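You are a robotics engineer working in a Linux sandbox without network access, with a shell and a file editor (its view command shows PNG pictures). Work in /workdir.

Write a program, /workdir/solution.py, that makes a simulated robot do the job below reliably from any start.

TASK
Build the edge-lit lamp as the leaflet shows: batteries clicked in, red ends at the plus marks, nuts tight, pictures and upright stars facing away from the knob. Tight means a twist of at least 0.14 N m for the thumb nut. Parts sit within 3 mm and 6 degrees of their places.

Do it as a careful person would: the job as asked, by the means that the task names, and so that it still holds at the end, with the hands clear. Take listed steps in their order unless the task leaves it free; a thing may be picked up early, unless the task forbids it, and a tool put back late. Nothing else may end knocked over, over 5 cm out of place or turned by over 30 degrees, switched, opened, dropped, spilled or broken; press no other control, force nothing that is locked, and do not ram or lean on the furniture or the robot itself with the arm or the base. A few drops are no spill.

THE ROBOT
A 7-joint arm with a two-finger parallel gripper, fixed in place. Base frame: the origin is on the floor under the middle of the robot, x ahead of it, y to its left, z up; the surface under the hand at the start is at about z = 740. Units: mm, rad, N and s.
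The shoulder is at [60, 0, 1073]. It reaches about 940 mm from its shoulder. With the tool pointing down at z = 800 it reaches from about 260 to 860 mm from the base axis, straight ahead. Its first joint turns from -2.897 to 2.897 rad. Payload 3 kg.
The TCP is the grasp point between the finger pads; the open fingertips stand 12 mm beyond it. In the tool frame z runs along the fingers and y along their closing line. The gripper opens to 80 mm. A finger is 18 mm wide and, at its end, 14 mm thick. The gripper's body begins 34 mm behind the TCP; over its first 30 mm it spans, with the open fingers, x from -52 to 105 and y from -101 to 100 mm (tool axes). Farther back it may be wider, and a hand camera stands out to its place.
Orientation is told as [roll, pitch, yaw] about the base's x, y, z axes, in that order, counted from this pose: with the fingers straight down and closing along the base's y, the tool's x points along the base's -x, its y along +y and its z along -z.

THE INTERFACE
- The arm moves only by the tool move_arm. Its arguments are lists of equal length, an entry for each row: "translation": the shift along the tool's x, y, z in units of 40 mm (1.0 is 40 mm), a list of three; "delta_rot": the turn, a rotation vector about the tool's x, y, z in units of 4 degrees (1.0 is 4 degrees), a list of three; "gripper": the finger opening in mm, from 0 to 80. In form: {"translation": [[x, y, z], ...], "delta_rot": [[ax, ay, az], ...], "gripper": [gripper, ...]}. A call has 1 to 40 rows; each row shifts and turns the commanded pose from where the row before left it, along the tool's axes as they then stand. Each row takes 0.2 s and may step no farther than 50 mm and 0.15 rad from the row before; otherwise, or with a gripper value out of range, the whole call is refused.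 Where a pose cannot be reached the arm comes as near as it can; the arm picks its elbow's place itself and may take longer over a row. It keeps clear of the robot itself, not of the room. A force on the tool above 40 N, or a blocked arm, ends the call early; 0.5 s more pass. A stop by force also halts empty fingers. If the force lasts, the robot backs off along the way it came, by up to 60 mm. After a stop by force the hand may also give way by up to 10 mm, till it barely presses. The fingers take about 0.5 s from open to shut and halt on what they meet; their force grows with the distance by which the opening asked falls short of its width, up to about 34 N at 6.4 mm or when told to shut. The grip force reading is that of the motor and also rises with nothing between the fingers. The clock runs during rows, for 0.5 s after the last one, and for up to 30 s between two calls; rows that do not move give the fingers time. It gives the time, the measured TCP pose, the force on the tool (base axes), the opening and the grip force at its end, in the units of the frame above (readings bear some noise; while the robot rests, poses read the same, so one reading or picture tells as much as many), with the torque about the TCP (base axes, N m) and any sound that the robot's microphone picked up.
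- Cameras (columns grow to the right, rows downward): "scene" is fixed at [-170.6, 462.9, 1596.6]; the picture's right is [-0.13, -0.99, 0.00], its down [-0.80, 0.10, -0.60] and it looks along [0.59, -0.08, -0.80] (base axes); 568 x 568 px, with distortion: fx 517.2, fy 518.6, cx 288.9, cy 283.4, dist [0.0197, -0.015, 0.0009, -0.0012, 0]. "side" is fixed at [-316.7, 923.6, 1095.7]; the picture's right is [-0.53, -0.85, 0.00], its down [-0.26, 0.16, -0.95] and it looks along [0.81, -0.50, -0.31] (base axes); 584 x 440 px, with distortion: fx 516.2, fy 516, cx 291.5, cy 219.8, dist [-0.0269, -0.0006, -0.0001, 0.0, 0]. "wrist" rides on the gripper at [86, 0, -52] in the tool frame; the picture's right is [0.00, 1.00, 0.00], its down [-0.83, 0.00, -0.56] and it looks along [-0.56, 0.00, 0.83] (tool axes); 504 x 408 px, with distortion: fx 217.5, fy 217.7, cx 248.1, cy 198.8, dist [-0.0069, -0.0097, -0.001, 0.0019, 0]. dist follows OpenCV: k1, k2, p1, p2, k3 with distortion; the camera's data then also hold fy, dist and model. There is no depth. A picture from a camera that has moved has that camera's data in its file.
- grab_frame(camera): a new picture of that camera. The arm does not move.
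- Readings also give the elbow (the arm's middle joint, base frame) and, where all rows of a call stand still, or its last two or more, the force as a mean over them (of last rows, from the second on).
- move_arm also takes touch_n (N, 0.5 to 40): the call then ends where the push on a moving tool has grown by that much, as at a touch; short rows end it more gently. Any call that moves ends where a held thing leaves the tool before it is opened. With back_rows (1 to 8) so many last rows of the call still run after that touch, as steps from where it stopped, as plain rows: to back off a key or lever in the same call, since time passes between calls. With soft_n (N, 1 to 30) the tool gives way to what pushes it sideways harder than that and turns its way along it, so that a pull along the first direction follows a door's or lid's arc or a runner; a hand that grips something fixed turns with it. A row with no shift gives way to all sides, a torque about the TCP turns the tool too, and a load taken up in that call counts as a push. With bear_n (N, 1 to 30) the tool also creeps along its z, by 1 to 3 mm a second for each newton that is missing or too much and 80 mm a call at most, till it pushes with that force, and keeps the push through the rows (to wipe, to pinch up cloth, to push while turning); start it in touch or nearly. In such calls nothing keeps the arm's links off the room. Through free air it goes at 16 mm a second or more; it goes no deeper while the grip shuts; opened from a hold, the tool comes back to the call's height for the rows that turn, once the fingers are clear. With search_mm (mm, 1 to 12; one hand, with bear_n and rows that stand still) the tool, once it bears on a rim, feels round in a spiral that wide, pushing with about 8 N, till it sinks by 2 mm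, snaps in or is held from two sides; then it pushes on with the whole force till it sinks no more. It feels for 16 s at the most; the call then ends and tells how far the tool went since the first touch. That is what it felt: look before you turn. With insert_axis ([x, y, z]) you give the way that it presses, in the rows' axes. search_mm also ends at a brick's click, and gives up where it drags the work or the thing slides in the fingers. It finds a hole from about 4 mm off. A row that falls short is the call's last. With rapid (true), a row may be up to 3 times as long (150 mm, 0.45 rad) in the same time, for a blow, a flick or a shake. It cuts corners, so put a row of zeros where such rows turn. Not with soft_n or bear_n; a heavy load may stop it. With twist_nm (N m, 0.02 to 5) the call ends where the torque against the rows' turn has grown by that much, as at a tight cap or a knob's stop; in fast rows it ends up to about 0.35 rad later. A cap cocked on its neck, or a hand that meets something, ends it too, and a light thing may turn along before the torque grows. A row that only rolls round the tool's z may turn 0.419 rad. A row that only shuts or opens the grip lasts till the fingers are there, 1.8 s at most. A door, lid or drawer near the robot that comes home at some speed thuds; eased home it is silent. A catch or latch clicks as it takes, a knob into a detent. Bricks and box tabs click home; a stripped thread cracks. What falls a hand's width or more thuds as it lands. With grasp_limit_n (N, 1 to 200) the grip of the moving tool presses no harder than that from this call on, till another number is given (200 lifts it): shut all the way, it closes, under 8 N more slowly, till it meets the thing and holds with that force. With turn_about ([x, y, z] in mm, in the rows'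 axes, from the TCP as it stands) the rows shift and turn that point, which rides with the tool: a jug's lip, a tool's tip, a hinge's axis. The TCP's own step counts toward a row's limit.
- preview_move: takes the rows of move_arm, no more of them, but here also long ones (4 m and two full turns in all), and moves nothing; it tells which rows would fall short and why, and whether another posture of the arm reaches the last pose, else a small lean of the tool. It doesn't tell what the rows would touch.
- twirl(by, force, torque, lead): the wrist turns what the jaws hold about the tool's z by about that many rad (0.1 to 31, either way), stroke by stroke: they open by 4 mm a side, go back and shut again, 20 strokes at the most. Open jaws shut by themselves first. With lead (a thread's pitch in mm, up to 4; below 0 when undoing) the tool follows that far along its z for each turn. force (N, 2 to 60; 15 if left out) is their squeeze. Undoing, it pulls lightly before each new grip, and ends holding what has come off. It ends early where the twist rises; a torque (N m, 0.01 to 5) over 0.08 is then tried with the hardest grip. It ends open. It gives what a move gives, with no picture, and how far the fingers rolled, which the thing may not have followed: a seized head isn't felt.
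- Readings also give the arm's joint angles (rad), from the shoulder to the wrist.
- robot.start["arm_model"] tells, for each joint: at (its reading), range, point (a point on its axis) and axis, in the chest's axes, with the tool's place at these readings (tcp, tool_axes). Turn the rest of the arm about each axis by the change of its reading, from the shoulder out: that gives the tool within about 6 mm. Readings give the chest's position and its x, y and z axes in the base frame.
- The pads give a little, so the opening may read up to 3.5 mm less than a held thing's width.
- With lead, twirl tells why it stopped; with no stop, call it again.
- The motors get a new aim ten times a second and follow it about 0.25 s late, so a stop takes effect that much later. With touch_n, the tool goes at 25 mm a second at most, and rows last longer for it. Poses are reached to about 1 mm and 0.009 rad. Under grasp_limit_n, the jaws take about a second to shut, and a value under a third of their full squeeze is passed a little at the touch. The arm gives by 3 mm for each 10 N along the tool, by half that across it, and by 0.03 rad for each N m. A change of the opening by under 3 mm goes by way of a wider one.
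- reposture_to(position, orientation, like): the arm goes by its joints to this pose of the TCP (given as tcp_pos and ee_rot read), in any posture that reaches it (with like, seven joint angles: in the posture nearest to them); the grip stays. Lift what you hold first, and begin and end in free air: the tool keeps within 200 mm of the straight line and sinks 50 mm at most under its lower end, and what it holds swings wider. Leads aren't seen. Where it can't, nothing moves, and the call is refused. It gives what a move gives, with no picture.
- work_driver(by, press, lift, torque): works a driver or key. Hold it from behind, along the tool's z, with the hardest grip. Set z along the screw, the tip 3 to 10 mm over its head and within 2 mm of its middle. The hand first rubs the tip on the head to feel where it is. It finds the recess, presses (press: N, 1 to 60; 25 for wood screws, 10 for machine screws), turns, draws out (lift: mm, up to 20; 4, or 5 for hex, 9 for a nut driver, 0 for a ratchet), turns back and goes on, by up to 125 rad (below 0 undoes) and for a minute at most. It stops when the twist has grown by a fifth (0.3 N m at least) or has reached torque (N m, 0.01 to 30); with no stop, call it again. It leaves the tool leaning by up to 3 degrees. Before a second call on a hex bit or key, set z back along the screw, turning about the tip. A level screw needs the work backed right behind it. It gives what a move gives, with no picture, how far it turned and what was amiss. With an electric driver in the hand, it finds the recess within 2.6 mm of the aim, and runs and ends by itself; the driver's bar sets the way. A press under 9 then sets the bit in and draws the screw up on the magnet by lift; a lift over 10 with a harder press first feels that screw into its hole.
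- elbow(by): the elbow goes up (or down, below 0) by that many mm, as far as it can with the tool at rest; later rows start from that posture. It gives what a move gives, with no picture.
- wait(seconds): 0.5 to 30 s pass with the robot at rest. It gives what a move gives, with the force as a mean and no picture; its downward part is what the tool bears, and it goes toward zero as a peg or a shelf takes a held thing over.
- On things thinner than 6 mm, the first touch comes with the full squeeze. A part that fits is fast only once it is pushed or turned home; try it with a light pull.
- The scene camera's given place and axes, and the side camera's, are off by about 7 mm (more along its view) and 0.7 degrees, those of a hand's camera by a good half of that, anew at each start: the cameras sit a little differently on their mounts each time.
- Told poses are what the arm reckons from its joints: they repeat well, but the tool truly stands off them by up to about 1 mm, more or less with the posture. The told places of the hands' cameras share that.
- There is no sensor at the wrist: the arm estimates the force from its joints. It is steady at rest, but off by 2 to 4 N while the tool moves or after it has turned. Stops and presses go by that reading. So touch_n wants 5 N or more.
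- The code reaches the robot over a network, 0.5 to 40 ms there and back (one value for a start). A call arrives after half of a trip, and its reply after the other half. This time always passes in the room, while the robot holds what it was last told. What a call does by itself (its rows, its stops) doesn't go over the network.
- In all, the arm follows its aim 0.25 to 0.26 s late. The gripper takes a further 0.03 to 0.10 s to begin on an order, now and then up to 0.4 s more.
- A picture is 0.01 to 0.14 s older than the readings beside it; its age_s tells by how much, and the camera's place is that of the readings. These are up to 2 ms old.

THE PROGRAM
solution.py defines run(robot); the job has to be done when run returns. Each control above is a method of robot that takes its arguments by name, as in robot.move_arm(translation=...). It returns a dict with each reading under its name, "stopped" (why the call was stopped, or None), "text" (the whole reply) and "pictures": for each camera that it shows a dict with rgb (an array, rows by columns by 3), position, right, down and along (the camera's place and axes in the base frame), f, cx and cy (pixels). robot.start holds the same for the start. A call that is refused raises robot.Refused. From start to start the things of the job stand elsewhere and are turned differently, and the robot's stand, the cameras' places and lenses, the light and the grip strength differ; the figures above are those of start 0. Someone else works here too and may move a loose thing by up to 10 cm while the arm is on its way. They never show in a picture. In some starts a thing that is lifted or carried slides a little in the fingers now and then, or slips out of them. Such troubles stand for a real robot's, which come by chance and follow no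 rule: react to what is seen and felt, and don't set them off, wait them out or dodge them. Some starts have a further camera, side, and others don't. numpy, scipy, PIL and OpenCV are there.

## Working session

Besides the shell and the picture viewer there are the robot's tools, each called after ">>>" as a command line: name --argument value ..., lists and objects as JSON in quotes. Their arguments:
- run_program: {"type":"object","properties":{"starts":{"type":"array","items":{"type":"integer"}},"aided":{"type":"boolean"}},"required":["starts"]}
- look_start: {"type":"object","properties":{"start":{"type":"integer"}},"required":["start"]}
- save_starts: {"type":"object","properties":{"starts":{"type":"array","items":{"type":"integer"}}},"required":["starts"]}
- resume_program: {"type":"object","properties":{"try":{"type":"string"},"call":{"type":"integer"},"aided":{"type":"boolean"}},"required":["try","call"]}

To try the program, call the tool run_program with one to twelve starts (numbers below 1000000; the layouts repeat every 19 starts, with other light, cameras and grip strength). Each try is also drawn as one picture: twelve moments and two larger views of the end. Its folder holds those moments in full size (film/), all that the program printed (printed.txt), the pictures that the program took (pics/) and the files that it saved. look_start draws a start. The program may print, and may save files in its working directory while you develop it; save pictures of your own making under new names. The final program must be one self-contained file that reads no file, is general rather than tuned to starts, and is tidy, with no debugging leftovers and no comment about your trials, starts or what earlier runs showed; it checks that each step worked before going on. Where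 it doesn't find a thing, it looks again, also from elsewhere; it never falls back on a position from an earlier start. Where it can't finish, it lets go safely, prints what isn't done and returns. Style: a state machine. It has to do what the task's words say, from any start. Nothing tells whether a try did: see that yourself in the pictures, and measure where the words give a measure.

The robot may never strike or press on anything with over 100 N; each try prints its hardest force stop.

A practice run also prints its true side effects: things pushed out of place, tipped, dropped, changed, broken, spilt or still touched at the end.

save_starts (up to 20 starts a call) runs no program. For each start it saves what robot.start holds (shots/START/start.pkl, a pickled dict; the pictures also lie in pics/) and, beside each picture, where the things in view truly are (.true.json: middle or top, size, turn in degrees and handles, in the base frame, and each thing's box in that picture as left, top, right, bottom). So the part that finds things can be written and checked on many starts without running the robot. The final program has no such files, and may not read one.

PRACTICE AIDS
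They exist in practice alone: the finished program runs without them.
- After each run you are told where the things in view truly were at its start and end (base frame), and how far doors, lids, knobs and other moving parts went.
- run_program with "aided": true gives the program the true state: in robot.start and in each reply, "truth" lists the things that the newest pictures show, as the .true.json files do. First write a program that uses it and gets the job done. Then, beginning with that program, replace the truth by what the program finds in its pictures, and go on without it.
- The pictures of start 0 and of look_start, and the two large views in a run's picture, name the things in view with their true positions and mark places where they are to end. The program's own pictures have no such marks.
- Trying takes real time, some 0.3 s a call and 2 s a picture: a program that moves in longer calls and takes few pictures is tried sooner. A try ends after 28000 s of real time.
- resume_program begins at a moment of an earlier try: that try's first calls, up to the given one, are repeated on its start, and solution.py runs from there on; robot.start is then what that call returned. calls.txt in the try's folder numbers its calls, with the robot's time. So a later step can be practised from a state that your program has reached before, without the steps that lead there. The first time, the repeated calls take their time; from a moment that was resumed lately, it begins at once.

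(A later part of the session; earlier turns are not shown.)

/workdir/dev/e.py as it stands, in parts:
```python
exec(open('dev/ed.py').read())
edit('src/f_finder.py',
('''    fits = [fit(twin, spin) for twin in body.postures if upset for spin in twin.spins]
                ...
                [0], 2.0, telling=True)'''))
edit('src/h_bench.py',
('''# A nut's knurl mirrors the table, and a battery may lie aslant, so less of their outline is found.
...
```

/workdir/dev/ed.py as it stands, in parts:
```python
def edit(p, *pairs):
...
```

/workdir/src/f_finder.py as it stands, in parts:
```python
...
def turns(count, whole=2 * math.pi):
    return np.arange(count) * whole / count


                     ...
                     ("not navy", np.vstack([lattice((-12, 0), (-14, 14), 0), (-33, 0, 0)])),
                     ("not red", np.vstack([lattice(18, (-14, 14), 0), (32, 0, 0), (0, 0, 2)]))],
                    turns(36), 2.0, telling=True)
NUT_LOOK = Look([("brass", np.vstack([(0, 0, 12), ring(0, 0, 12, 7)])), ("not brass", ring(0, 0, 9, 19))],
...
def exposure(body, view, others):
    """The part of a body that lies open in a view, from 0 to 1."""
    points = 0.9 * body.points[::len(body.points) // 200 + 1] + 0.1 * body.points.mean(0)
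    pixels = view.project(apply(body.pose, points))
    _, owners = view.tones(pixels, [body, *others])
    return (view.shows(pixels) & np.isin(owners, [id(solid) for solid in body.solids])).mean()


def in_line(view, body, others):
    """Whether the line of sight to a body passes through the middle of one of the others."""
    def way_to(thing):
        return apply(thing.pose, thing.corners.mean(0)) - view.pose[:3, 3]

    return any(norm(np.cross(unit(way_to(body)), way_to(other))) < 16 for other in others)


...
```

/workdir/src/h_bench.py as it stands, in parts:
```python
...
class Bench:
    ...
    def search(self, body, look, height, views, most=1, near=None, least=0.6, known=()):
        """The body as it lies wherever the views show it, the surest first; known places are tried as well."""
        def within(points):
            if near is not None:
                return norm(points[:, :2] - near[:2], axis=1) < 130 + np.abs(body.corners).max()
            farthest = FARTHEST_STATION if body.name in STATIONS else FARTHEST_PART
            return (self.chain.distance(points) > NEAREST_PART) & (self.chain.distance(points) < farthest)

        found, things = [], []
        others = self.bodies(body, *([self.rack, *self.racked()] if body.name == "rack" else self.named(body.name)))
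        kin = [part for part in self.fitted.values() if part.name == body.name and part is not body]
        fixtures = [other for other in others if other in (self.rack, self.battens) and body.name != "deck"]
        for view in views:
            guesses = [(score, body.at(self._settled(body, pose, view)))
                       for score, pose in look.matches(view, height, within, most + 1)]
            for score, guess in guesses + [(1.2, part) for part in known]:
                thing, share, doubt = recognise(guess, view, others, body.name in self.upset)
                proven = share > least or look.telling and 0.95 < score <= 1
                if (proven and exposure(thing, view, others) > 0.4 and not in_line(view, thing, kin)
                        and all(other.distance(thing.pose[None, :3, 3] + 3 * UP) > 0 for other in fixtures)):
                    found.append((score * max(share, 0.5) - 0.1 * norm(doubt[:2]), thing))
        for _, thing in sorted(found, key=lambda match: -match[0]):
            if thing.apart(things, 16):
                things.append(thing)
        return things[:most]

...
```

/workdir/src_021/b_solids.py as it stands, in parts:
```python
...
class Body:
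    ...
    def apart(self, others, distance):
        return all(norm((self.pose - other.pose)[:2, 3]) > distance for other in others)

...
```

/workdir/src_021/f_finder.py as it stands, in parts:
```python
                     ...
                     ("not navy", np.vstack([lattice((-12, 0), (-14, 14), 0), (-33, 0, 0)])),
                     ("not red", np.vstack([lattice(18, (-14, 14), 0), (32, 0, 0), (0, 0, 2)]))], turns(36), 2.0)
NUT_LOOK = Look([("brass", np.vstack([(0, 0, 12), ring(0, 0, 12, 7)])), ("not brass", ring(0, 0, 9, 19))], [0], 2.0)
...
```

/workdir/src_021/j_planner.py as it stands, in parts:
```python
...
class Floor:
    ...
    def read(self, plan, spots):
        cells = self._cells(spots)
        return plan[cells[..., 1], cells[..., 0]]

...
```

```bash
cd /workdir; cat src/j_planner.py
```

```text
# ---------------------------------------------------------------------------- choosing grips

HOVER = 45.0
EASY_GRIPS = 12


class Plan:
    """A part, the grip to take it with, and the pose that it is to get."""

    def __init__(self, part, grip, opening, goal, cost):
        self.part, self.grip, self.opening, self.goal, self.cost = part, grip, opening, goal, cost


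def strain(bench, tool, gap, cloud, least, leeway=35.0):
    """How awkward it is to come straight down to a tool pose; infinite where that can't be done."""
    chain, poses = bench.chain, [raised(tool, height) for height in (0, 12, 28, HOVER)]
    slack = FULL_STRETCH - max(map(chain.stretch, poses))
    if slack < 0 or bench.overreach(bench.hand_points(tool, gap)) > leeway:
        return math.inf
    near = cloud[norm(cloud - tool[:3, 3], axis=1) < 330]
    finger_room, palm_room = np.min([bench.room(pose, gap, near) for pose in poses], 0)
    joints = chain.solve(tool, 0.16) if finger_room > least and palm_room > 2 else None
    arm_room = -1 if joints is None else bench.arm_room(joints, cloud)
    if arm_room < 0:
        return math.inf
    return sum(2 * max(0.0, 1 - room / ample) ** 2
               for room, ample in ((finger_room, 3), (palm_room, 7), (palm_room, 14), (arm_room, 20), (slack, 12)))


def pick_strain(bench, part, grip, cloud):
    """The strain of a pick, and the opening to come down with."""
    tool, points = part.pose @ grip.pick, apply(part.pose, part.points)
    if PALM.at(tool).distance(points) < 4:
        return math.inf, None
    for spare, extra in ((14, 0.0), (9, 0.3), (5, 1.0)):
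        cost = strain(bench, tool, min(80.0, grip.span + spare), cloud, 0.3, max(35.0, bench.overreach(points)))
        if cost < math.inf:
            jostles = not grip.direct and part.at(tool @ inv(grip.hold)).distance(cloud) < 0
            return cost + extra + 3 * jostles, grip.span + spare
    return math.inf, None


def best_plan(bench, parts, goals, direct=True, clutter=np.zeros((0, 3))):
    """The easiest way to bring one of the parts to one of the goals, or None."""
    best = None
    for part in parts:
        cloud = np.vstack([bench.cloud(part), clutter])
        above = cloud[cloud[:, 2] > apply(part.pose, part.corners)[:, 2].min() + 1.5]
        for grip in part.grips:
            if best and grip.cost >= best.cost - 0.1:
                break
            cost, opening = pick_strain(bench, part, grip, above) if grip.direct or not direct else (math.inf, None)
            for goal in goals:
                if grip.cost + cost < (best.cost - 0.1 if best else math.inf):
                    total = grip.cost + cost + strain(bench, goal @ grip.hold, grip.width, cloud, 0.0)
                    if total < (best.cost if best else math.inf):
                        best = Plan(part, grip, opening, goal, total)
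    return best


def best_slide(bench, way):
    """The easiest grip on a post with which the base can be led along a way, or None."""
    base, cloud, best = bench.base, bench.cloud(bench.base), None
    for grip in base.grips:
        cost, opening = pick_strain(bench, base, grip, cloud)
        for pose in way[::-2]:
            if grip.cost + cost < (best.cost if best else math.inf):
                cost = max(cost, strain(bench, pose @ grip.hold, grip.width, cloud, 0.0))
        if grip.cost + cost < (best.cost if best else math.inf):
            best = Plan(base, grip, opening, way[-1], grip.cost + cost)
    return best


def best_push(bench, body, grips):
    """The easiest of the places from which the fingers can push a body, or None."""
    cloud = bench.cloud(body, bench.battens) if body.name == "deck" else bench.cloud()
    costs = [grip.cost + strain(bench, body.pose @ grip.hold, grip.width, cloud, 1.5) for grip in grips]
    return grips[np.argmin(costs)] if min(costs) < math.inf else None


def can_take(bench, part, cloud):
    """Whether one of a part's easier direct grips is free."""
    grips = [grip for grip in part.grips if grip.direct][:EASY_GRIPS]
    return any(pick_strain(bench, part, grip, cloud)[0] < 2 for grip in grips)


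# ---------------------------------------------------------------------------- choosing places

CELL = 5.0
CLUTTER_HEIGHTS = (15.0, 33.0)
STUD_REACH = 788.0
TWIRL_RADIUS, TWIRL_HEIGHT = 120.0, 95.0
# The green pane goes in from the side, best from the lamp's left; the wrist is then about here in the lamp's plan.
WRIST_AT_GREEN_PANE = -195 - 40j
BASE_OUTLINE = in_plan(np.vstack([lattice((-110, 110), np.linspace(-85, 85, 12), 0),
                                  lattice(np.linspace(-110, 110, 15), (-85, 85), 0)]))


def best_spots(spots, merits, count):
    """The spots of most merit that lie well apart."""
    for _ in range(count):
        if len(spots):
            spot = spots[merits.argmax()]
            yield spot
            apart = np.abs(spots - spot) > 50
            spots, merits = spots[apart], merits[apart]


class Floor:
    """A plan of the table, with the cells that show something other than the table or a known thing."""

    def __init__(self, bench, views):
        self.bench = bench
        self.corner = in_plan(bench.base.pose[:3, 3]) - (700 + 700j)
        steps = np.arange(0, 1400, CELL)
        self.spots = self.corner + steps + 1j * steps[:, None]
        points = np.stack([self.spots.real, self.spots.imag, np.full(self.spots.shape, bench.table)], -1)
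        bare = np.max([view.probe("table", points, unseen=0.0) for view in views], 0) > 0.5
        self.strange = np.zeros(bare.shape, np.uint8)
        strange = ~bare & (self.clearance(bench.bodies()) > 25)
        self.strange = cv2.morphologyEx(strange.astype(np.uint8), cv2.MORPH_OPEN, np.ones((2, 2), np.uint8))

    def _cells(self, spots):
        cells = (spots - self.corner) / CELL
        return np.clip(np.rint(np.stack([cells.real, cells.imag], -1)), 0, len(self.spots) - 1).astype(np.int32)

    def clearance(self, bodies):
        """Each cell's distance from the bodies and from anything strange."""
        taken = self.strange.copy()
        for body in bodies:
            cv2.fillConvexPoly(taken, cv2.convexHull(self._cells(in_plan(apply(body.pose, body.corners)))), 1)
        return CELL * cv2.distanceTransform(1 - taken, cv2.DIST_L2, 5)

    def read(self, plan, spots):
        cells = self._cells(spots)
        return plan[cells[..., 1], cells[..., 0]]

    def clutter(self, part):
        """Points on the rims of whatever strange things there are, except close to a part."""
        rims = self.spots[self.strange > cv2.erode(self.strange, np.ones((3, 3), np.uint8))]
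        rims = rims[np.abs(rims - in_plan(apply(part.pose, part.points[::12]))[:, None]).min(0) > 35]
        return np.vstack([np.c_[rims.real, rims.imag, np.full(len(rims), self.bench.table + z)] for z in CLUTTER_HEIGHTS])

    def margins(self, spots, yaws):
        """For places of the base: by how much the hand can reach all studs and twirl there clear of the panes."""
        bench = self.bench
        studs = spots[:, None] + np.exp(1j * yaws)[:, None] * in_plan(STUDS)
        cloud = bench.cloud()
        tall = cKDTree(np.vstack([cloud[cloud[:, 2] > bench.table + TWIRL_HEIGHT], bench.chain.shoulder])[:, :2])
        room = tall.query(np.stack([studs.real, studs.imag], -1), distance_upper_bound=2 * TWIRL_RADIUS)[0]
        return np.minimum(STUD_REACH - np.abs(studs - in_plan(bench.chain.shoulder)), room - TWIRL_RADIUS).min(1)

    def base_margin(self):
        pose = self.bench.base.pose
        return self.margins(in_plan([pose[:3, 3]]), np.array([yaw_of(pose)]))[0]

    def _poorness(self, spots, yaws):
        """How poor the places are for building the lamp; infinite where that can't be done."""
        margins = self.margins(spots, yaws)
        wrist = np.abs(spots + np.exp(1j * yaws) * WRIST_AT_GREEN_PANE - in_plan(self.bench.chain.shoulder))
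        costs = 10 * (wrist > 745) + np.maximum(0, 520 - wrist) / 30 - np.minimum(margins, 25) / 40
        return np.where(margins > 7, costs, np.inf)

    @staticmethod
    def _gaps(parts, spots, yaws):
        """How far each part lies from the base at each of its places."""
        gaps = np.zeros((len(parts), len(spots)))
        for row, part in zip(gaps, parts):
            local = (in_plan(apply(part.pose, part.points[::12]))[:, None] - spots) / np.exp(1j * yaws)
            row[:] = np.maximum(np.abs(local.real) - 110, np.abs(local.imag) - 85).min(0)
        return gaps

    def base_way(self, small):
        """Poses along which the base can slide to a good place, and which of the small parts are in its way."""
        bench, start = self.bench, self.bench.base.pose
        moves = lattice(range(-24, 25), range(-24, 25), range(-20, 21))
        spots, yaws = in_plan(start[:3, 3]) + 10 * in_plan(moves), yaw_of(start) + 0.1 * moves[:, 2]
        plan = self.clearance(bench.bodies(bench.base, *small))
        rooms = self.read(plan, spots[:, None] + np.exp(1j * yaws)[:, None] * BASE_OUTLINE).min(1)
        free = (rooms >= CELL) | (norm(moves, axis=1) < 2.5) & (rooms >= rooms[len(rooms) // 2])
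        moves, spots, yaws, rooms = moves[free], spots[free], yaws[free], rooms[free]
        first, gaps = norm(moves, axis=1).argmin(), self._gaps(small, spots, yaws)
        brushed = gaps < np.minimum(8, gaps[:, [first]])
        tolls = 1 + 0.5 * brushed.sum(0) + 3 * np.maximum(0, 1 - rooms / 25) ** 2
        a, b = cKDTree(moves).query_pairs(1.8, output_type="ndarray").T
        lengths = norm((moves[a] - moves[b]) * [0.1, 0.1, 0.15], axis=1) * (tolls[a] + tolls[b]) / 2
        costs, before = csgraph.dijkstra(coo_matrix((lengths, (a, b)), (len(moves),) * 2), False, first, True)
        costs += self._poorness(spots, yaws) + (gaps < 22).sum(0) + np.where(rooms < 2 * CELL, np.inf, 0)
        if costs.min() == np.inf:
            raise Setback("there is no place within reach for the base")
        path = [costs.argmin()]
        while path[0] != first:
            path.insert(0, before[path[0]])
        blocks = brushed[:, path].any(1) | (gaps[:, path[-1]] < 22)
        return ([flat(spots[i].real, spots[i].imag, start[2, 3], yaws[i]) for i in path],
                [part for part, blocked in zip(small, blocks) if blocked])

    def parking(self, part, shunned=()):
        """Poses for a part on bare table within easy reach, clear of the shunned bodies too."""
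        bench = self.bench
        plan = self.clearance([*bench.bodies(part), *shunned])
        tall = self.clearance([bench.base, bench.rack, *shunned])
        distances = np.abs(self.spots - in_plan(bench.chain.shoulder))
        spots = self.spots[(distances > 400) & (distances < 740) & (plan > 20)]
        ease = (np.minimum(self.read(tall, spots), 70) / 4 - np.abs(spots - in_plan(bench.base.pose[:3, 3])) / 60)
        poses, cloud = [], np.vstack([bench.cloud(part)] + [apply(body.pose, body.points) for body in shunned[-1:]])
        for yaw in turns(4, math.pi):
            outline = spots[:, None] + np.exp(1j * yaw) * in_plan(part.points[::12])
            room = self.read(plan, outline).min(1, initial=np.inf)
            merits = (np.minimum(room, 35) + ease)[room > 15]
            places = (flat(spot.real, spot.imag, bench.table + part.rest, yaw) for spot in best_spots(spots[room > 15], merits, 4))
            place = next((place for place in places if can_take(bench, part.at(place), cloud)), None)
            poses += [] if place is None else [place, place @ HALF_TURN]
        return poses

    def clearings(self, part, posture):
        """Poses for a part in a posture at the most open places: those in which it could be taken again, and all."""
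        bench, poses = self.bench, []
        plan, cloud = self.clearance(bench.bodies(part)), np.vstack([bench.cloud(part), self.clutter(part)])
        distances = np.abs(self.spots - in_plan(bench.chain.shoulder))
        within = (distances > 340) & (distances < 700) & (plan > 25)
        for spot in best_spots(self.spots[within], plan[within], 9):
            poses += [flat(spot.real, spot.imag, bench.table, yaw) for yaw in turns(8)
                      if self.read(plan, spot + np.exp(1j * yaw) * in_plan(posture.points[::12])).min() > 12]
        return [pose for pose in poses if can_take(bench, posture.at(pose), cloud)], poses
```

```bash
cd /workdir; cat src/k_handler.py
```

```text
# ---------------------------------------------------------------------------- handling parts

STANDING = np.array([5, 5, 0.3, 0.001, 0.001, 0.04])
FIRMLY_HELD = np.array([2.0, 0.25, 0.6, 0.004, 0.01, 0.004])
SLID = np.array([6.0, 0.25, 6.0, 0.004, 0.2, 0.004])
SEATED = np.array([0.6, 0.6, 4.0, 0.01, 0.04, 0.005])
SEAT_TOLERANCE = 1.8
BACKLASH = 0.6
THREAD_LENGTH, THREAD_PITCH = 4.7, 0.8
THREAD_ANGLE = 2 * math.pi * THREAD_LENGTH / THREAD_PITCH
# Twists to ask for, call by call; the later ones suit a weak grip.
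NUT_TORQUES = (0.19,) * 6 + (0.165, 0.145)
TWIRL_ANGLE = 10.4
NUT_GRIP_HEIGHT = 15.0


def size_of(change):
    """One figure for a shift and a turn: the turn counts as the shift that it gives 100 mm out."""
    return norm(change * [1, 1, 1, 100, 100, 100])


class Handler(Worker):
    """Takes parts up and puts them into their places."""

    def _besides(self, view, *bodies):
        return self.bench.bodies(*bodies) + ([self.held.at(view.tool @ self.held.pose)] if self.held else [])

    def _tracked(self, body, view, sigma, *members):
        """The pose at which a view shows a body, or None."""
        pose, share = track(body, view, self._besides(view, body, *members), sigma)
        note(' seen', body.name, six(body.pose, pose), round(share, 2))
        if share > 0.6 or share > 0.4 and size_of(offset(body.pose, pose)) < 3:
            return flat(*pose[:3, 3], yaw_of(body.pose if body.name == "nut" and len(body.spins) == 1 else pose))
        return None

    def sight(self, body, view):
        """Renews a body's pose, or that of what it stands in; false if the view should show it there but doesn't."""
        bench = self.bench
        if body in (bench.rack, *bench.racked()):
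            pose = self._tracked(bench.filled_rack(), view, STANDING, bench.rack, *bench.racked())
            if pose is not None:
                bench.move_rack(raised(pose, bench.table + RACK_FLOOR - pose[2, 3]))
        elif body in (bench.base, *bench.fitted.values()):
            if self.held and extent(bench.lamp(), view, self._besides(view, bench.lamp())) < 2 * LEAST_EXTENT:
                return True
            pose = self._tracked(bench.lamp(), view, STANDING)
            if pose is not None:
                bench.move_lamp(pose)
        else:
            pose = self._tracked(body, view, RESTING)
            if pose is not None:
                body.pose = pose
            if body.postures and body.name in bench.upset:
                twin, share, _ = recognise(body, view, bench.bodies(body), True)
                note(' posture', [p.solids for p in body.postures].index(twin.solids), round(share, 2), six(body.pose, twin.pose))
                if share > 0.6 and not twin.lies_like(body):
                    bench.remove(body)
                    bench.loose.append(twin)
                    return False
        return pose is not None

    def look_at_lamp(self):
        """Finds the lamp anew from above, and gives the picture."""
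        bench = self.bench
        for side, distance in ((0.0, 230.0), (0.9, 300.0), (-0.9, 300.0)):
            lamp = bench.lamp()
            view = self.view_of(lamp.pose[:3, 3] + 30 * UP, side, distance)
            if self.sight(bench.base, view):
                return view
            look = BASE_LOOK if lamp is bench.base else DECK_LOOK
            for found in bench.search(lamp, look, lamp.pose[2, 3], [view], near=lamp.pose[:3, 3]):
                bench.move_lamp(found.pose)
                return view
        raise Setback("the lamp was not found")

    def look_at_rack(self):
        """Finds the rack anew from above, and gives the picture."""
        bench = self.bench
        for side in (0.0, 0.9, -0.9):
            view = self.view_of(bench.rack.pose[:3, 3] + 50 * UP, side, 300.0)
            if self.sight(bench.rack, view) or bench.find_rack([view]):
                return view
        raise Setback("the rack was not found")

    def lean_of(self, part, view):
        """How a view shows a part to stand off its pose; None if it doesn't show the part there."""
        others = self.bench.bodies(part)
        fits = [(*measure(part.at(part.pose @ lean), [view], others, SEATED, (4, 2))[:2], lean) for lean in part.leans]
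        pose, share, lean = max(fits, key=lambda fit: fit[1] - 0.3 * abs(offset(part.pose, fit[0])[3]))
        (share < 0.7 or 'pane' in part.name.split() or part is self.bench.fitted.get(max(self.bench.fitted, default=0))) and note(' SEATED', part.name, six(part.pose, pose), round(share, 2))
        if share > (0.25 if part.name == "nut" else 0.5) and abs((pose - part.pose @ lean)[2, 3]) < 4.5:
            return inv(part.pose) @ pose
        return None

    def sight_held(self, view, suspect):
        """Measures how the part sits in the fingers. It may have slid; where that is suspected, less proof will do."""
        held, others = self.held.at(view.tool @ self.held.pose), self.bench.bodies()
        pose, share, _ = measure(held, [view], others, FIRMLY_HELD, (6, 3, 2), view.tool)
        note(' held', six(view.tool, pose @ inv(self.held.pose)), round(share, 2))
        if held.name.endswith("pane"):
            pose = pose if share > 0.6 else held.pose
        elif held.name == "star panel":
            slid = slide_of_sheet(view, held, 1.5 if suspect else 6)
            pose = pose if slid is None else slid
        elif share < 0.85:
            slid, slid_share, _ = measure(held, [view], others, SLID, (16, 10, 6, 3, 2), view.tool)
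            note(' slid', six(view.tool, slid @ inv(self.held.pose)), round(slid_share, 2))
            margin = 0.05 if suspect else 0.25 if held.name in RACK_SLOTS else 0.12
            pose = slid if slid_share > max(0.6 if suspect else 0.72, share + margin) else pose
        self.held.pose = inv(view.tool) @ pose

    def approach(self, body, grip, opening, height):
        """Has a close look at a body, and brings the fingers to a height over their place; gives that place."""
        bench, tool = self.bench, body.pose @ grip.pick
        tops = [apply(part.pose, part.corners)[:, 2].max() for part in bench.racked() if body in (bench.rack, *bench.racked())]
        hover = raised(tool, max(HOVER, max(tops, default=0) + 20 - tool[2, 3]))
        self.travel(hover)
        if not self.sight(body, self.picture()):
            raise Setback(f"the {body.name} is not where it was")
        tool, self.arm.opening = body.pose @ grip.pick, opening
        self.go(raised(tool, hover[2, 3] - tool[2, 3]), raised(tool, height), speed=SAFE_DESCENT, rest=1)
        return tool

    def come_down(self, body, grip, opening):
        """Brings the open fingers down to their place at a body; gives that place."""
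        arm, tool = self.arm, self.approach(body, grip, opening, 22)
        arm.feel(-19 * UP, speed=18)
        arm.feel((tool[2, 3] - arm.aim[2, 3]) * UP, speed=6)
        if arm.pose[2, 3] > tool[2, 3] + 4:
            raise Setback(f"the fingers met something on the way down to the {body.name}")
        return tool

    def grasp(self, plan):
        tool = self.come_down(plan.part, plan.grip, plan.opening)
        self.arm.grip(0)
        if not max(1.5, plan.grip.width - 4) < self.arm.gap < plan.grip.width + 2:
            raise Setback(f"the {plan.part.name} was not gripped")
        return tool

    def take(self, plan):
        arm, tool = self.arm, self.grasp(plan)
        self.held = plan.part.at(shift(*offset(arm.pose, tool)[:3] * [1, 0, 1]) @ inv(plan.grip.hold))
        self.held_gap = arm.gap
        self.bench.remove(plan.part)
        self.go(raised(arm.aim, 35), speed=40)

    def slide_base(self, plan, way):
        self.grasp(plan)
        hold = inv(self.bench.base.pose) @ self.arm.aim
        self.go(*[pose @ hold for pose in way[1:]], speed=30, rest=1)
        self.bench.move_lamp(way[-1])
        self.let_go()

    def push(self, body, grips, distance):
        """Pushes a body along its own y with the sides of the fingers; gives the pose that it should then have."""
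        grip = best_push(self.bench, body, grips)
        if grip is None:
            raise Setback(f"the {body.name} can't be pushed")
        self.come_down(body, grip, grip.width)
        way = body.pose[:3, 1] * np.sign(distance)
        free = self._free_way(way) if body is self.bench.rack else 0
        self.go(shift(*way * (free + abs(distance))) @ self.arm.aim, speed=25, rest=1)
        self.go(shift(*3 * UP - 3 * way) @ self.arm.aim, raised(self.arm.aim, 40), speed=50)
        return shift(*way * abs(distance)) @ body.pose

    def _free_way(self, way):
        """How far the fingers can go before they meet the rack or what stands in it."""
        rack, hand = self.bench.filled_rack(), apply(self.arm.pose, fingers(round(self.arm.gap)).points)
        return next((step for step in range(1, 25) if rack.distance(hand + step * way) < 0.5), 25)

    def press(self, part, lean=np.eye(4), effort=0):
        """Presses on a fitted part's top and draws it upright; gives how far it stood proud, or None."""
        top = top_of(part)
        aside = (apply(lean, top) - top) * [0, 1, 0]
        grip = best_push(self.bench, part, presses(*top + aside))
        if grip is None:
            return None
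        arm, tool = self.arm, self.approach(part, grip, 0.0, 14)
        arm.feel(-(16 + PRESS_HOVER) * UP, touch_n=22 if part.name == "battery" else 10 + 6 * effort)
        if arm.pose[2, 3] < tool[2, 3] - PRESS_HOVER - 1.2:
            arm.feel(-3 * UP)
        proud = arm.pose[2, 3] - tool[2, 3] + PRESS_HOVER
        if aside.any() and (proud > SEAT_TOLERANCE or part.name.endswith("pane")):
            drag = part.pose[:3, :3] @ aside * (1 + 0.25 * effort)
            self.go(shift(*(proud - PRESS_HOVER - 1.5) * UP - drag) @ tool, speed=8, rest=1)
        self.go(raised(arm.aim, 4), raised(arm.aim, 30), speed=50)
        return proud

    def _tool_for(self, seat):
        return self.bench.base.pose @ seat @ inv(self.held.pose)

    def _level(self, seat):
        """Stands the held pane on the deck beside its slot, which undoes a droop and tells how far it has slid."""
        arm, standing = self.arm, raised(self._tool_for(shift(y=-7) @ seat), self.held.depth)
        self.go(raised(standing, 9), speed=40)
        if arm.feel(-16 * UP, touch_n=14) and arm.pose[2, 3] < standing[2, 3] - 4:
            raise Setback(f"the deck was not felt under the {self.held.name}")
        note(' level', round(arm.pose[2, 3] - standing[2, 3], 1))
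        self.held.pose = inv(raised(standing, arm.pose[2, 3] - standing[2, 3])) @ standing @ self.held.pose
        self.go(raised(arm.aim, 6), speed=40)

    def align(self, seat, suspect):
        """Brings the held part over its seat in the lamp, by what the camera shows of both."""
        height = self.held.depth + 9
        self.travel(raised(self._tool_for(seat), height))
        for look in range(3):
            view = self.picture()
            if not self.sight(self.bench.base, view):
                raise Setback("the lamp is not where it was")
            if look == 0 and self.held.name.endswith("pane"):
                self._level(seat)
            else:
                self.sight_held(view, suspect and look == 0)
            hover = raised(self._tool_for(seat), height)
            if size_of(offset(self.arm.aim, hover)) < 2.5:
                return
            self.go(hover, rest=1, speed=50)

    def off_centre(self):
        """Whether the held nut has slid so far that the wrist would not turn it about its own axis."""
        bottom, top = apply(self.held.pose, lattice(0, 0, (0, 14)))
        note(' centre', bottom, top)
        return max(norm(bottom[:2]), norm(top[:2])) > 1.8 or bottom[2] > NUT_GRIP_HEIGHT + 2.5

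    def _end_first(self, seat, wider):
        """Tool poses that sway the held part's far end into its opening, and then its near end."""
        part, tool = self.held, inv(self.held.pose)
        lead = max(part.ends, key=lambda end: norm(end - tool[:3, 3]))
        along, length = unit(lead), 2 * norm(lead)
        across, swing = np.cross(UP, along), 1.6 + 0.008 * tool[2, 3] + wider
        slide = 0.0 if part.name == "deck" else 1 + 0.005 * tool[2, 3]

        def pose(height, tilt, inward, aside=0.0, veer=0.0):
            spot = lead + (part.depth + height) * UP - inward * slide * along + aside * across
            return (self.bench.base.pose @ seat @ shift(*spot) @ turn(*(tilt * across + veer * UP) / length)
                    @ shift(*-lead) @ tool)

        sway = swing * np.array([1, 1, 0, -1, -1, 0] * 4)
        return ([pose(height, 5, 2) for height in (8, 8, 6, 4, 2.5, 2.5)]
                + [pose(height, 5, 2, aside=aside) for height, aside in zip(np.linspace(2.5, -3.5, len(sway)), sway)]
                + [pose(-3.5, 5, -0.8)] * 2
                + [pose(-3.5, tilt, -0.8, veer=veer) for tilt, veer in zip(np.linspace(5, 0, len(sway)), sway)]
                + [pose(-3.5, 0, 0)] * 2)

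    def _circling(self, seat):
        """Tool poses that circle the held nut down onto its stud."""
        tool, heights = self._tool_for(seat), self.held.depth + np.linspace(2, -2.5, 24)
        return [shift(1.3 * math.cos(k), 1.3 * math.sin(k), height) @ tool for k, height in enumerate(heights)] + [
            raised(tool, heights[-1])]

    def click_in(self, seat):
        """Presses the held battery into its clip; false if it didn't click."""
        self.go(raised(self._tool_for(seat), self.held.depth + 5), speed=40, rest=1)
        self.arm.feel(-(self.held.depth + 9) * UP, touch_n=24)
        note(' short', round(self.arm.pose[2, 3] - self._tool_for(seat)[2, 3], 1), self.arm.heard)
        return "snap" in self.arm.heard

    def lower(self, seat, wider):
        """Lowers the held part into its seat, or a nut to where its thread begins; gives how far short it stopped."""
        arm, name = self.arm, self.held.name
        self.go(*(self._circling(seat) if name == "nut" else self._end_first(seat, wider)), speed=40)
        note(' entered', six(arm.aim, arm.pose))
        bottom = self._tool_for(seat)[2, 3] + (THREAD_LENGTH if name == "nut" else 0)
        for _ in range(2):
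            arm.feel((bottom - 2.5 - arm.aim[2, 3]) * UP)
            note(' short', round(arm.pose[2, 3] - bottom, 1))
            if arm.pose[2, 3] < bottom + SEAT_TOLERANCE:
                break
        return arm.pose[2, 3] - bottom

    def tighten(self, nut):
        """Turns the nut between the fingers until its twist holds; gives the angle that this took.

        The tool can creep up or down as it twirls, so it is set back to the nut's height now and then.
        """
        arm, rolled, self.held = self.arm, 0.0, None
        for torque in NUT_TORQUES:
            rolled += arm.twirl(by=TWIRL_ANGLE, force=60, torque=torque, lead=THREAD_PITCH * (rolled < THREAD_ANGLE))
            if "torque asked" in str(arm.stopped):
                arm.grip(0)
                self.go(arm.aim @ turn(z=0.3), rest=1)
                return rolled
            if arm.gap < 15:
                break
            self.go(raised(arm.aim, nut.pose[2, 3] + NUT_GRIP_HEIGHT + 1.5 - arm.aim[2, 3]), speed=20)
        raise Setback("the nut did not get tight")

    def put_down(self, goal):
        """Sets the held part down outside the lamp."""
        part = self.held
        self.travel(raised(goal @ inv(part.pose), 35))
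        self.go(raised(self.arm.aim, -5 if part.name in RACK_SLOTS else -22), speed=40)
        self.arm.feel(((goal @ inv(part.pose) - self.arm.aim)[2, 3] - 3) * UP, speed=12, touch_n=6)
        self.let_go()
        self.bench.loose.append(part.settled(goal))

    def let_go(self, over=0.0):
        """Opens the fingers as far as there is room, or wide once lifted over a neighbour, and draws them off."""
        arm, cloud = self.arm, self.bench.cloud(self.bench.base if self.held is None else None)
        way = unit(UP + (arm.pose @ self.held.pose)[:3, 2]) if self.held else UP
        if over:
            self.go(raised(arm.aim, (arm.pose - arm.aim)[2, 3] + over + BACKLASH), speed=30, rest=1)
        self.held = None
        arm.grip(arm.gap + next((spare for spare in (12, 8)
                                 if over or self.bench.room(raised(arm.pose, 3), arm.gap + spare, cloud)[0] > 1), 5))
        self.go(shift(*30 * way) @ arm.aim, speed=50)
```

```bash
cd /workdir; cat src/l_job.py
```

```text
# ---------------------------------------------------------------------------- the job

# Rounds of pictures: the distance from the shoulder, and bearings from where the fixed camera looks.
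SURVEY_ROUNDS = ((600, (-0.33, 0.1, 0.53)), (470, (-0.35, 0.0, 0.35, 0.7)), (730, (-0.25, 0.0, 0.3, 0.7)))
RACK_PULLS = (28, 45, 65, 90, 120, 150)
STEPS_BEFORE_PANELS = len(ROWS) + len(CLIPS)
# Limits for each of the leaflet's steps.
MOST_SETBACKS, MOST_CHOICES, MOST_STRAIGHTENINGS, MOST_REGRIPS = 12, 30, 4, 10
# Where to aim beside a seat, by the number of times that the part has not gone in.
DITHERS = ((0, 0), (0, 0), (2, 0), (-2, 0), (0, 1.5), (0, -1.5))


class State(Enum):
    SURVEY = auto()
    CHOOSE = auto()
    PLACE_BASE = auto()
    PULL_RACK = auto()
    PULL_DECK = auto()
    RIGHT_PART = auto()
    PICK = auto()
    PARK = auto()
    FIT = auto()
    TIGHTEN = auto()
    VERIFY = auto()
    PRESS = auto()
    STRAIGHTEN = auto()
    REGRIP_NUT = auto()
    RECOVER = auto()
    SEARCH = auto()
    RETURN_RACK = auto()
    FINISH = auto()
    GIVE_UP = auto()


class Job:
    """The state machine. Each state is a method that does its work and names the next state."""

    def __init__(self, robot):
        self.hand, self.refused = Handler(robot), robot.Refused
        self.bench, self.floor = self.hand.bench, None
        self.plan, self.seat, self.sought, self.rack_home = None, None, None, None
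        # Steps whose part is in the lamp but may not be home, was felt to be home, or is a nut not yet tight.
        self.doubtful, self.felt, self.slack = set(), set(), set()
        self.leaning, self.straightened = {}, Counter()
        self.reached, self.setbacks, self.choices, self.misses = 0, 0, 0, 0

    @property
    def step(self):
        """The first of the leaflet's steps that isn't done, or None."""
        undone = {*range(len(STEPS))} - {*self.bench.fitted} | self.doubtful | self.slack
        return min(undone, default=None)

    def run(self, state=State.SURVEY):
        while state:
            try:
                note('STATE', state.name); state is State.CHOOSE and dump(self)
                state = getattr(self, state.name.lower())()
            except (Setback, self.refused) as trouble:
                print(f"{state.name}: {trouble}"); note('SETBACK', trouble)
                self.setbacks += 1
                if state is State.GIVE_UP:
                    return
                state = State.RECOVER if self.setbacks <= MOST_SETBACKS else State.GIVE_UP

    def survey(self):
        hand, bench, views = self.hand, self.bench, []
        scene = View(hand.arm.picture("scene"))
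        middle = hand.chain.bearing(scene.ground(scene.centre, bench.table)[0])
        for distance, bearings in SURVEY_ROUNDS:
            first = not views
            views += hand.sweep(middle + np.array(bearings), distance)
            if self.floor is None and not self._find_stations(views):
                continue
            bench.find_parts(views, only_missing=not first)
            self.floor = Floor(bench, views)
            note('found', [(p.name, p.pose[:3, 3].round().tolist()) for p in bench.loose], bench.table, six(MOUNT, hand.mount))
            if not any(bench.missing(name) for name in bench.kinds):
                return State.CHOOSE
        if self.floor is None:
            raise Setback("the base and the rack were not both found")
        if self.step not in (None, *bench.fitted) and not bench.named(STEPS[self.step][0]):
            self.setbacks += MOST_SETBACKS // 2
            raise Setback(f"no {STEPS[self.step][0]} was found")
        return State.CHOOSE

    def _find_stations(self, views):
        """Finds the base, the rack and the mat, and calibrates the camera on the base."""
        hand, bench = self.hand, self.bench
        bases = bench.search(bench.base, BASE_LOOK, bench.table + PLATE_HEIGHT, views)
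        if not (bases and bench.find_rack(views)):
            return False
        bench.base.pose = bases[0].pose
        hand.calibrate()
        for view in views:
            view.pose = view.tool @ hand.mount
        bench.find_rack(views)
        self.rack_home = bench.rack.pose
        for mat in bench.search(bench.mat, MAT_LOOK, bench.table, views, least=0.66):
            bench.mat.pose = mat.pose
        return True

    def choose(self):
        bench, step = self.bench, self.step
        if self.leaning:
            return State.STRAIGHTEN
        if step is None:
            return State.RETURN_RACK
        if step > self.reached:
            self.reached, self.setbacks, self.choices, self.misses = step, 0, 0, 0
        self.choices += 1
        if self.choices > MOST_CHOICES:
            return State.GIVE_UP
        self.sought, self.seat = bench.fitted.get(step), None
        if step in self.doubtful:
            return State.PRESS
        if step in self.slack:
            return State.REGRIP_NUT
        name = STEPS[step][0]
        if not bench.named(name):
            bench.upset.add(name)
            return State.SURVEY
        self.sought = max(bench.named(name), key=lambda part: part.better is not None)
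        if self.sought.better:
            return State.RIGHT_PART
        if step <= STEPS_BEFORE_PANELS and self.floor.base_margin() < (-10 if bench.fitted else 0):
            return State.PLACE_BASE
        if self._plan_step():
            return State.PICK
        if self.choices == 1:
            return State.SEARCH
        return State.PULL_DECK if name == "deck" else State.PULL_RACK

    def _plan_step(self):
        """Plans to fit the next part, or else to bring it where it is easier to take; false if neither can be done."""
        bench, (name, seat) = self.bench, STEPS[self.step]
        parts = bench.named(name)
        self.plan = best_plan(bench, parts, [bench.base.pose @ seat @ parts[0].release @ flip for flip in parts[0].flips])
        if self.plan:
            self.seat = inv(bench.base.pose) @ self.plan.goal
            return True
        return name not in (*RACK_SLOTS, "deck") and self._plan_parking(parts)

    def _plan_parking(self, parts, shunned=()):
        """Plans to put one of the parts where it is out of the way and easy to take; false if none can be taken."""
        plans = [best_plan(self.bench, [part], self.floor.parking(part, shunned), direct=False) for part in parts]
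        self.plan, self.seat = min(filter(None, plans), key=lambda plan: plan.cost, default=None), None
        return self.plan is not None

    def place_base(self):
        bench, self.sought = self.bench, self.bench.base
        small = [part for part in bench.loose if part.look and part.name != "deck"]
        way, blocking = self.floor.base_way(small)
        while blocking:
            note(' base way', six(way[0], way[-1]), [p.name for p in blocking])
            if self._plan_parking(blocking, [bench.base.at(pose) for pose in way]):
                return State.PICK
            small = [part for part in small if part not in blocking]
            way, blocking = self.floor.base_way(small)
        note(' base way', six(way[0], way[-1]), [])
        for leg in (way, way[:len(way) // 2 + 1]):
            plan = best_slide(bench, leg)
            if plan:
                self.hand.slide_base(plan, leg)
                self.hand.look_at_lamp()
                return State.CHOOSE if len(leg) == len(way) else State.PLACE_BASE
        raise Setback("no post of the base can be reached")

    def _helps(self, rack_pose):
        """Whether the next part could be taken with the rack at another pose."""
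        now = self.bench.rack.pose
        self.bench.move_rack(rack_pose)
        possible = self._plan_step()
        self.bench.move_rack(now)
        return possible

    def pull_rack(self):
        bench, rack = self.bench, self.bench.filled_rack()
        pulled = -apply(inv(self.rack_home), rack.pose[:3, 3])[1]
        distance = next((distance for distance in RACK_PULLS if pulled + distance < RACK_PULLS[-1] + 10
                         and self._helps(rack.pose @ shift(y=6 - distance))), None)
        if distance is None or not bench.named("green pane"):
            raise Setback(f"the {STEPS[self.step][0]} can't be reached")
        way = [rack.at(rack.pose @ shift(y=-y)) for y in np.linspace(10, distance + 5, 6)]
        blocking = [body for body in bench.bodies(bench.rack, *bench.racked())
                    if min(moved.distance(apply(body.pose, body.points)) for moved in way) < 2]
        note(' pull', distance, [p.name for p in blocking])
        if blocking:
            if all(body in bench.loose for body in blocking) and self._plan_parking(blocking, way):
                return State.PICK
            raise Setback(f"the {blocking[0].name} is in the rack's way")
        self.sought, self.seat = bench.rack, None
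        bench.move_rack(self.hand.push(bench.rack, BEHIND_GREEN_PANE, -distance))
        self.hand.look_at_rack()
        return State.CHOOSE

    def pull_deck(self):
        deck = self.bench.named("deck")[0]
        if norm((deck.pose - self.bench.battens.pose)[:2, 3]) > 40:
            raise Setback("the deck can't be reached")
        deck.pose = self.hand.push(deck, BEYOND_DECK_SLOT, -35)
        self.bench.find_parts([self.hand.view_of(deck.pose[:3, 3], distance=320.0)])
        note(' deck at', [six(self.bench.battens.pose, d.pose) for d in self.bench.named("deck")])
        return State.CHOOSE

    def right_part(self):
        """Plans to set a toppled part down in a better posture, or else to bring it where there is room for that."""
        bench, part = self.bench, self.sought
        choices = [([goal for spot in spots for goal in part.turned(spot)], True)
                   for spots in self.floor.clearings(part, part.better)]
        choices.append((self.floor.clearings(part, part)[0], False))
        plans = (best_plan(bench, [part], goals, direct, self.floor.clutter(part)) for goals, direct in choices)
        self.plan, self.seat = next(filter(None, plans), None), None
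        note(' right', qi(part), [len(c[0]) for c in choices], bool(self.plan))
        if self.plan is None:
            raise Setback(f"the toppled {part.name} can't be reached")
        return State.PICK

    def pick(self):
        g = self.plan.grip; note('STEP', self.step, self.plan.part.name, 'PARK' * (self.seat is None), 'cost', round(self.plan.cost, 1), 'grip', g.hold[:3, 3].round(), g.hold[:3, 2], round(g.hold[0, 0], 1), 'skew', offset(g.hold, g.pick)[3:].round(1))
        self.sought = self.plan.part
        self.hand.take(self.plan)
        self.doubtful &= {*self.bench.fitted}
        return State.PARK if self.seat is None else State.FIT

    def park(self):
        self.hand.put_down(self.plan.goal)
        self.sought = self.bench.loose[-1]
        if self.plan.part.better:
            self.bench.find_parts([self.hand.view_of(self.sought.pose[:3, 3])])
            note(' found', [(qi(p), p.pose[:3, 3].round().tolist(), round(yaw_of(p.pose), 1)) for p in self.bench.named(self.sought.name)])
        return State.CHOOSE

    def fit(self):
        hand, part = self.hand, self.plan.part
        seat = shift(*DITHERS[self.misses % len(DITHERS)]) @ self.seat
        hand.align(seat, suspect=self.misses > 0)
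        if part.name == "nut" and self.choices < MOST_REGRIPS and hand.off_centre():
            return self._put_back()
        self.misses += 1
        if part.name == "battery":
            short = 0.0 if hand.click_in(seat) else math.inf
        else:
            short = hand.lower(seat, wider=0.8 * min(self.misses - 1, 2))
        if short > max(SEAT_TOLERANCE, 0.3 * part.depth):
            raise Setback(f"the {part.name} did not go in")
        if part.name == "nut":
            self._enter(part, doubtful=False)
            return State.TIGHTEN
        hand.let_go(over=part.rise)
        self._enter(part, doubtful=short > SEAT_TOLERANCE)
        return State.VERIFY

    def _put_back(self):
        """Turns the plan into one of setting the held part down where it lay, to be looked at and taken anew."""
        self.plan.goal, self.seat = self.plan.part.pose, None
        self.bench.upset.add(self.plan.part.name)
        return State.PARK

    def _seated(self, part):
        """The part of this step as it lies in its seat, turned the way it was to be let go."""
        seat = STEPS[self.step][1]
        return part.at(self.bench.base.pose @ flat(*seat[:3, 3], yaw_of(self.seat)))

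    def _enter(self, part, doubtful):
        """Notes that the part of this step is in the lamp."""
        step = self.step
        self.bench.fitted[step] = self._seated(part)
        self.felt.discard(step)
        if doubtful:
            self.doubtful.add(step)
        if part.name == "nut":
            self.slack.add(step)

    def tighten(self):
        step = self.step
        self.doubtful.add(step)
        rolled = self.hand.tighten(self.bench.fitted[step])
        note(' rolled', round(rolled, 1))
        self.slack.remove(step)
        if rolled > 0.85 * THREAD_ANGLE:
            self.doubtful.remove(step)
        self.hand.let_go()
        return State.VERIFY

    def verify(self):
        """Looks whether the newest part sits in its place, and whether the others that lie open still do."""
        bench, view = self.bench, self.hand.look_at_lamp()
        newest, deck = next(reversed(bench.fitted)), bench.lamp()
        self.leaning = {}
        for step, part in bench.fitted.items():
            covered = deck is not bench.base and part.pose[2, 3] < deck.pose[2, 3] and not part.name.endswith("pane")
            in_view = not covered and extent(part, view, bench.bodies(part)) >= LEAST_EXTENT
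            lean = self.hand.lean_of(part, view) if in_view else None
            if lean is None and (in_view or step == newest) and step not in self.felt:
                self.doubtful.add(step)
            if lean is not None and part.askew(lean) and self.straightened[step] < MOST_STRAIGHTENINGS:
                self.leaning[step] = lean
        return State.CHOOSE

    def straighten(self):
        step = min(self.leaning)
        self.sought, self.seat = self.bench.fitted[step], None
        self.straightened[step] += 1
        proud = self.hand.press(self.sought, self.leaning.pop(step), self.straightened[step] - 1)
        note(' STRAIGHT', self.sought.name, proud)
        return State.VERIFY

    def press(self):
        """Presses a doubtful part home and feels its height. What stays proud is taken up again."""
        bench, step = self.bench, self.step
        part = bench.fitted[step]
        proud = self.hand.press(part)
        note(' PROUD', part.name, proud)
        if proud is not None and proud < -3:
            bench.remove(part)
            self.doubtful.remove(step)
            self.slack.discard(step)
            raise Setback(f"the {part.name} is not in its place")
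        if proud is None or proud < SEAT_TOLERANCE:
            self.doubtful.remove(step)
            self.felt.add(step)
            return State.CHOOSE
        if part.name == "nut":
            self.slack.add(step)
            return State.REGRIP_NUT
        if part.name.endswith("bar") and self.straightened[step] < MOST_STRAIGHTENINGS:
            middle = bench.base.pose[:3, 3] + ROWS["pink"] * bench.base.pose[:3, 1]
            outward = sorted(part.leans[1:], key=lambda lean: -norm(apply(part.pose @ lean, 18 * UP) - middle))
            self.leaning[step] = outward[self.straightened[step] % 2]
            return State.STRAIGHTEN
        seat = STEPS[step][1]
        self.seat = seat @ part.release @ inv(bench.base.pose @ seat) @ part.pose
        self.plan = best_plan(bench, [part], [part.pose])
        if self.plan is None:
            raise Setback(f"the {part.name} does not sit in its place")
        self.plan.grip = self.plan.grip.higher(proud)
        return State.PICK

    def regrip_nut(self):
        bench, step = self.bench, self.step
        nut = bench.fitted[step]
        plan = best_plan(bench, [nut], [nut.pose])
        if plan is None:
            raise Setback("the nut can't be reached")
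        self.doubtful.add(step)
        self.hand.grasp(plan)
        return State.TIGHTEN

    def recover(self):
        hand = self.hand
        if not hand.held:
            hand.let_go()
            return State.SURVEY if self.floor is None else State.SEARCH
        hand.go(raised(hand.arm.aim, hand.held.depth + 10), speed=40)
        if self.seat is None:
            return State.PARK
        if self.setbacks % 3 == 0 and hand.held.name not in RACK_SLOTS:
            return self._put_back()
        hand.look_at_lamp()
        return State.FIT

    def search(self):
        """Looks for the thing last gone for: where it lay and, if it was lost on the way, where it was to go."""
        hand, bench, thing = self.hand, self.bench, self.sought
        lost = thing is not None and thing.name in bench.kinds and bench.missing(thing.name)
        if lost:
            bench.upset.add(thing.name)
        if thing in (None, bench.base, *bench.fitted.values()) or self.step in bench.fitted:
            hand.look_at_lamp()
        elif thing is bench.rack or thing.name in RACK_SLOTS:
            view = hand.look_at_rack()
            if lost and hand.lean_of(thing.at(bench.slot(thing.name)), view) is not None:
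                bench.loose.append(thing.at(bench.slot(thing.name)))
        elif not lost and thing not in bench.loose:
            return State.CHOOSE
        elif self.setbacks % 4 == 3 and thing.better is None:
            bench.remove(thing)
            return State.SURVEY
        else:
            bench.upset |= {thing.name} if self.setbacks > 1 else set()
            bench.find_parts([hand.view_of(thing.pose[:3, 3], (0.0, 0.0, 0.9, -0.9)[self.setbacks % 4])])
            note(' found', [(qi(p), p.pose[:3, 3].round().tolist(), round(yaw_of(p.pose), 1)) for p in bench.named(thing.name)])
        if lost and bench.missing(thing.name):
            view = hand.look_at_lamp()
            if self.seat is not None and hand.lean_of(self._seated(thing), view) is not None:
                self._enter(thing, doubtful=True)
            bench.find_parts([view], only_missing=True)
        return State.CHOOSE

    def return_rack(self):
        bench = self.bench
        distance = -apply(inv(self.rack_home), bench.rack.pose[:3, 3])[1]
        if distance < 35:
            return State.FINISH
        self.sought = bench.rack
        bench.move_rack(self.hand.push(bench.rack, BEFORE_RACK_STEP, distance))
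        self.hand.look_at_rack()
        return State.RETURN_RACK

    def finish(self):
        self.hand.stand_clear()
        print("The lamp is built.")

    def give_up(self):
        first = len(STEPS) if self.step is None else self.step
        print("Not done:", ", ".join(name for name, _ in STEPS[first:]) or "putting the rack back")
        if self.hand.held:
            self.hand.put_down(self.plan.part.pose)
        else:
            self.hand.let_go()
        self.hand.stand_clear()


def run(robot):
    Job(robot).run()
```

```bash
cd /workdir; cat > /tmp/e1.py <<'EOF'
exec(open('dev/ed.py').read())
edit('src/f_finder.py', ('''(32, 0, 0), (0, 0, 2)]))],
                    turns(36), 2.0, telling=True)''', '''(32, 0, 0), (0, 0, 2)]))], turns(36), 2.0)'''))
edit('src/h_bench.py', ('''                if (proven and exposure(thing, view, others) > 0.4 and not in_line(view, thing, kin)
''', '''                distinct = thing.apart(kin, 1.5 * np.abs(body.corners).max()) and not in_line(view, thing, kin)
                if (proven and distinct and exposure(thing, view, others) > 0.4
'''))
EOF
python /tmp/e1.py; ./build.sh src/[a-z]_*.py dev/hooks.py; ls dev; ls runs | tail -20; cat dev/raw.sh dev/n.sh
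```

```text
2372 solution.py
base_model.py
baseviews.pkl
baseviews2.pkl
c1.py
cal0.py
col.py
dv.py
e.py
e1.py
e2.py
e3.py
ed.py
f1.py
f2.py
f3.py
f4.py
f5.py
g2.py
g3.py
g4.py
g5.py
g6.py
g7.py
geo.py
ghost.py
h1.py
h2.py
h5.py
h6.py
h7.py
h8.py
hooks.py
l1.py
lay.py
lay2.py
lg.sh
lib0.py
ls.py
m1.py
m2.py
m3.py
m4.py
m5.py
m5b.py
m6.py
m7.py
n.sh
p1.py
pfit.py
q1.py
q2.py
q3.py
q4.py
raw.sh
st.py
st2.py
sum.sh
t.py
t1.py
t2.py
t3.py
v.py
v1.py
x1.py
x11.pkl
x2.py
z.py
020_start54
020_start55
020_start56
020_start57
020_start58
020_start60
020_start69
020_start70
021_start59
021_start61
021_start62
021_start63
021_start64
021_start65
021_start66
021_start67
021_start68
021_start76
021_start77
021_start89
#!/bin/bash
# raw.sh START FROM TO [RUN]: every call, short
d=$(ls -d /workdir/runs/${4:-*}_start$1 | tail -1)
awk -v a=$2 -v b=$3 '{ if ($1 ~ /^[0-9]+$/) n=$1; if (n>=a && n<=b) print }' $d/log.txt | grep -v 'STATE\|^  state\|RAW\|^found' | sed "s/, /,/g; s/{}//; s/  */ /g; s/the force on the tool changed by as much.*/TOUCH/; s/'//g; s/{grasp_limit_n: 200.0}/GRIP/; s/ T\[[^]]*\]//; s/: /:/g; s/ t[0-9.]* / /; s/move/m/; s/{touch_n:/{/; s/stopped in row/@/" | sed "s/stops so far.*//" | cut -c1-150
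#!/bin/bash
# n.sh START FROM TO [RUN]: notes only
/workdir/dev/raw.sh "$@" | awk '/^ [0-9]+ /{n=$1; if ($0 !~ /@|stop/) next} {print n":"$0}' | sed 's/ skew.*//; s/\. / /g; s/  */ /g' | cut -c1-120
```

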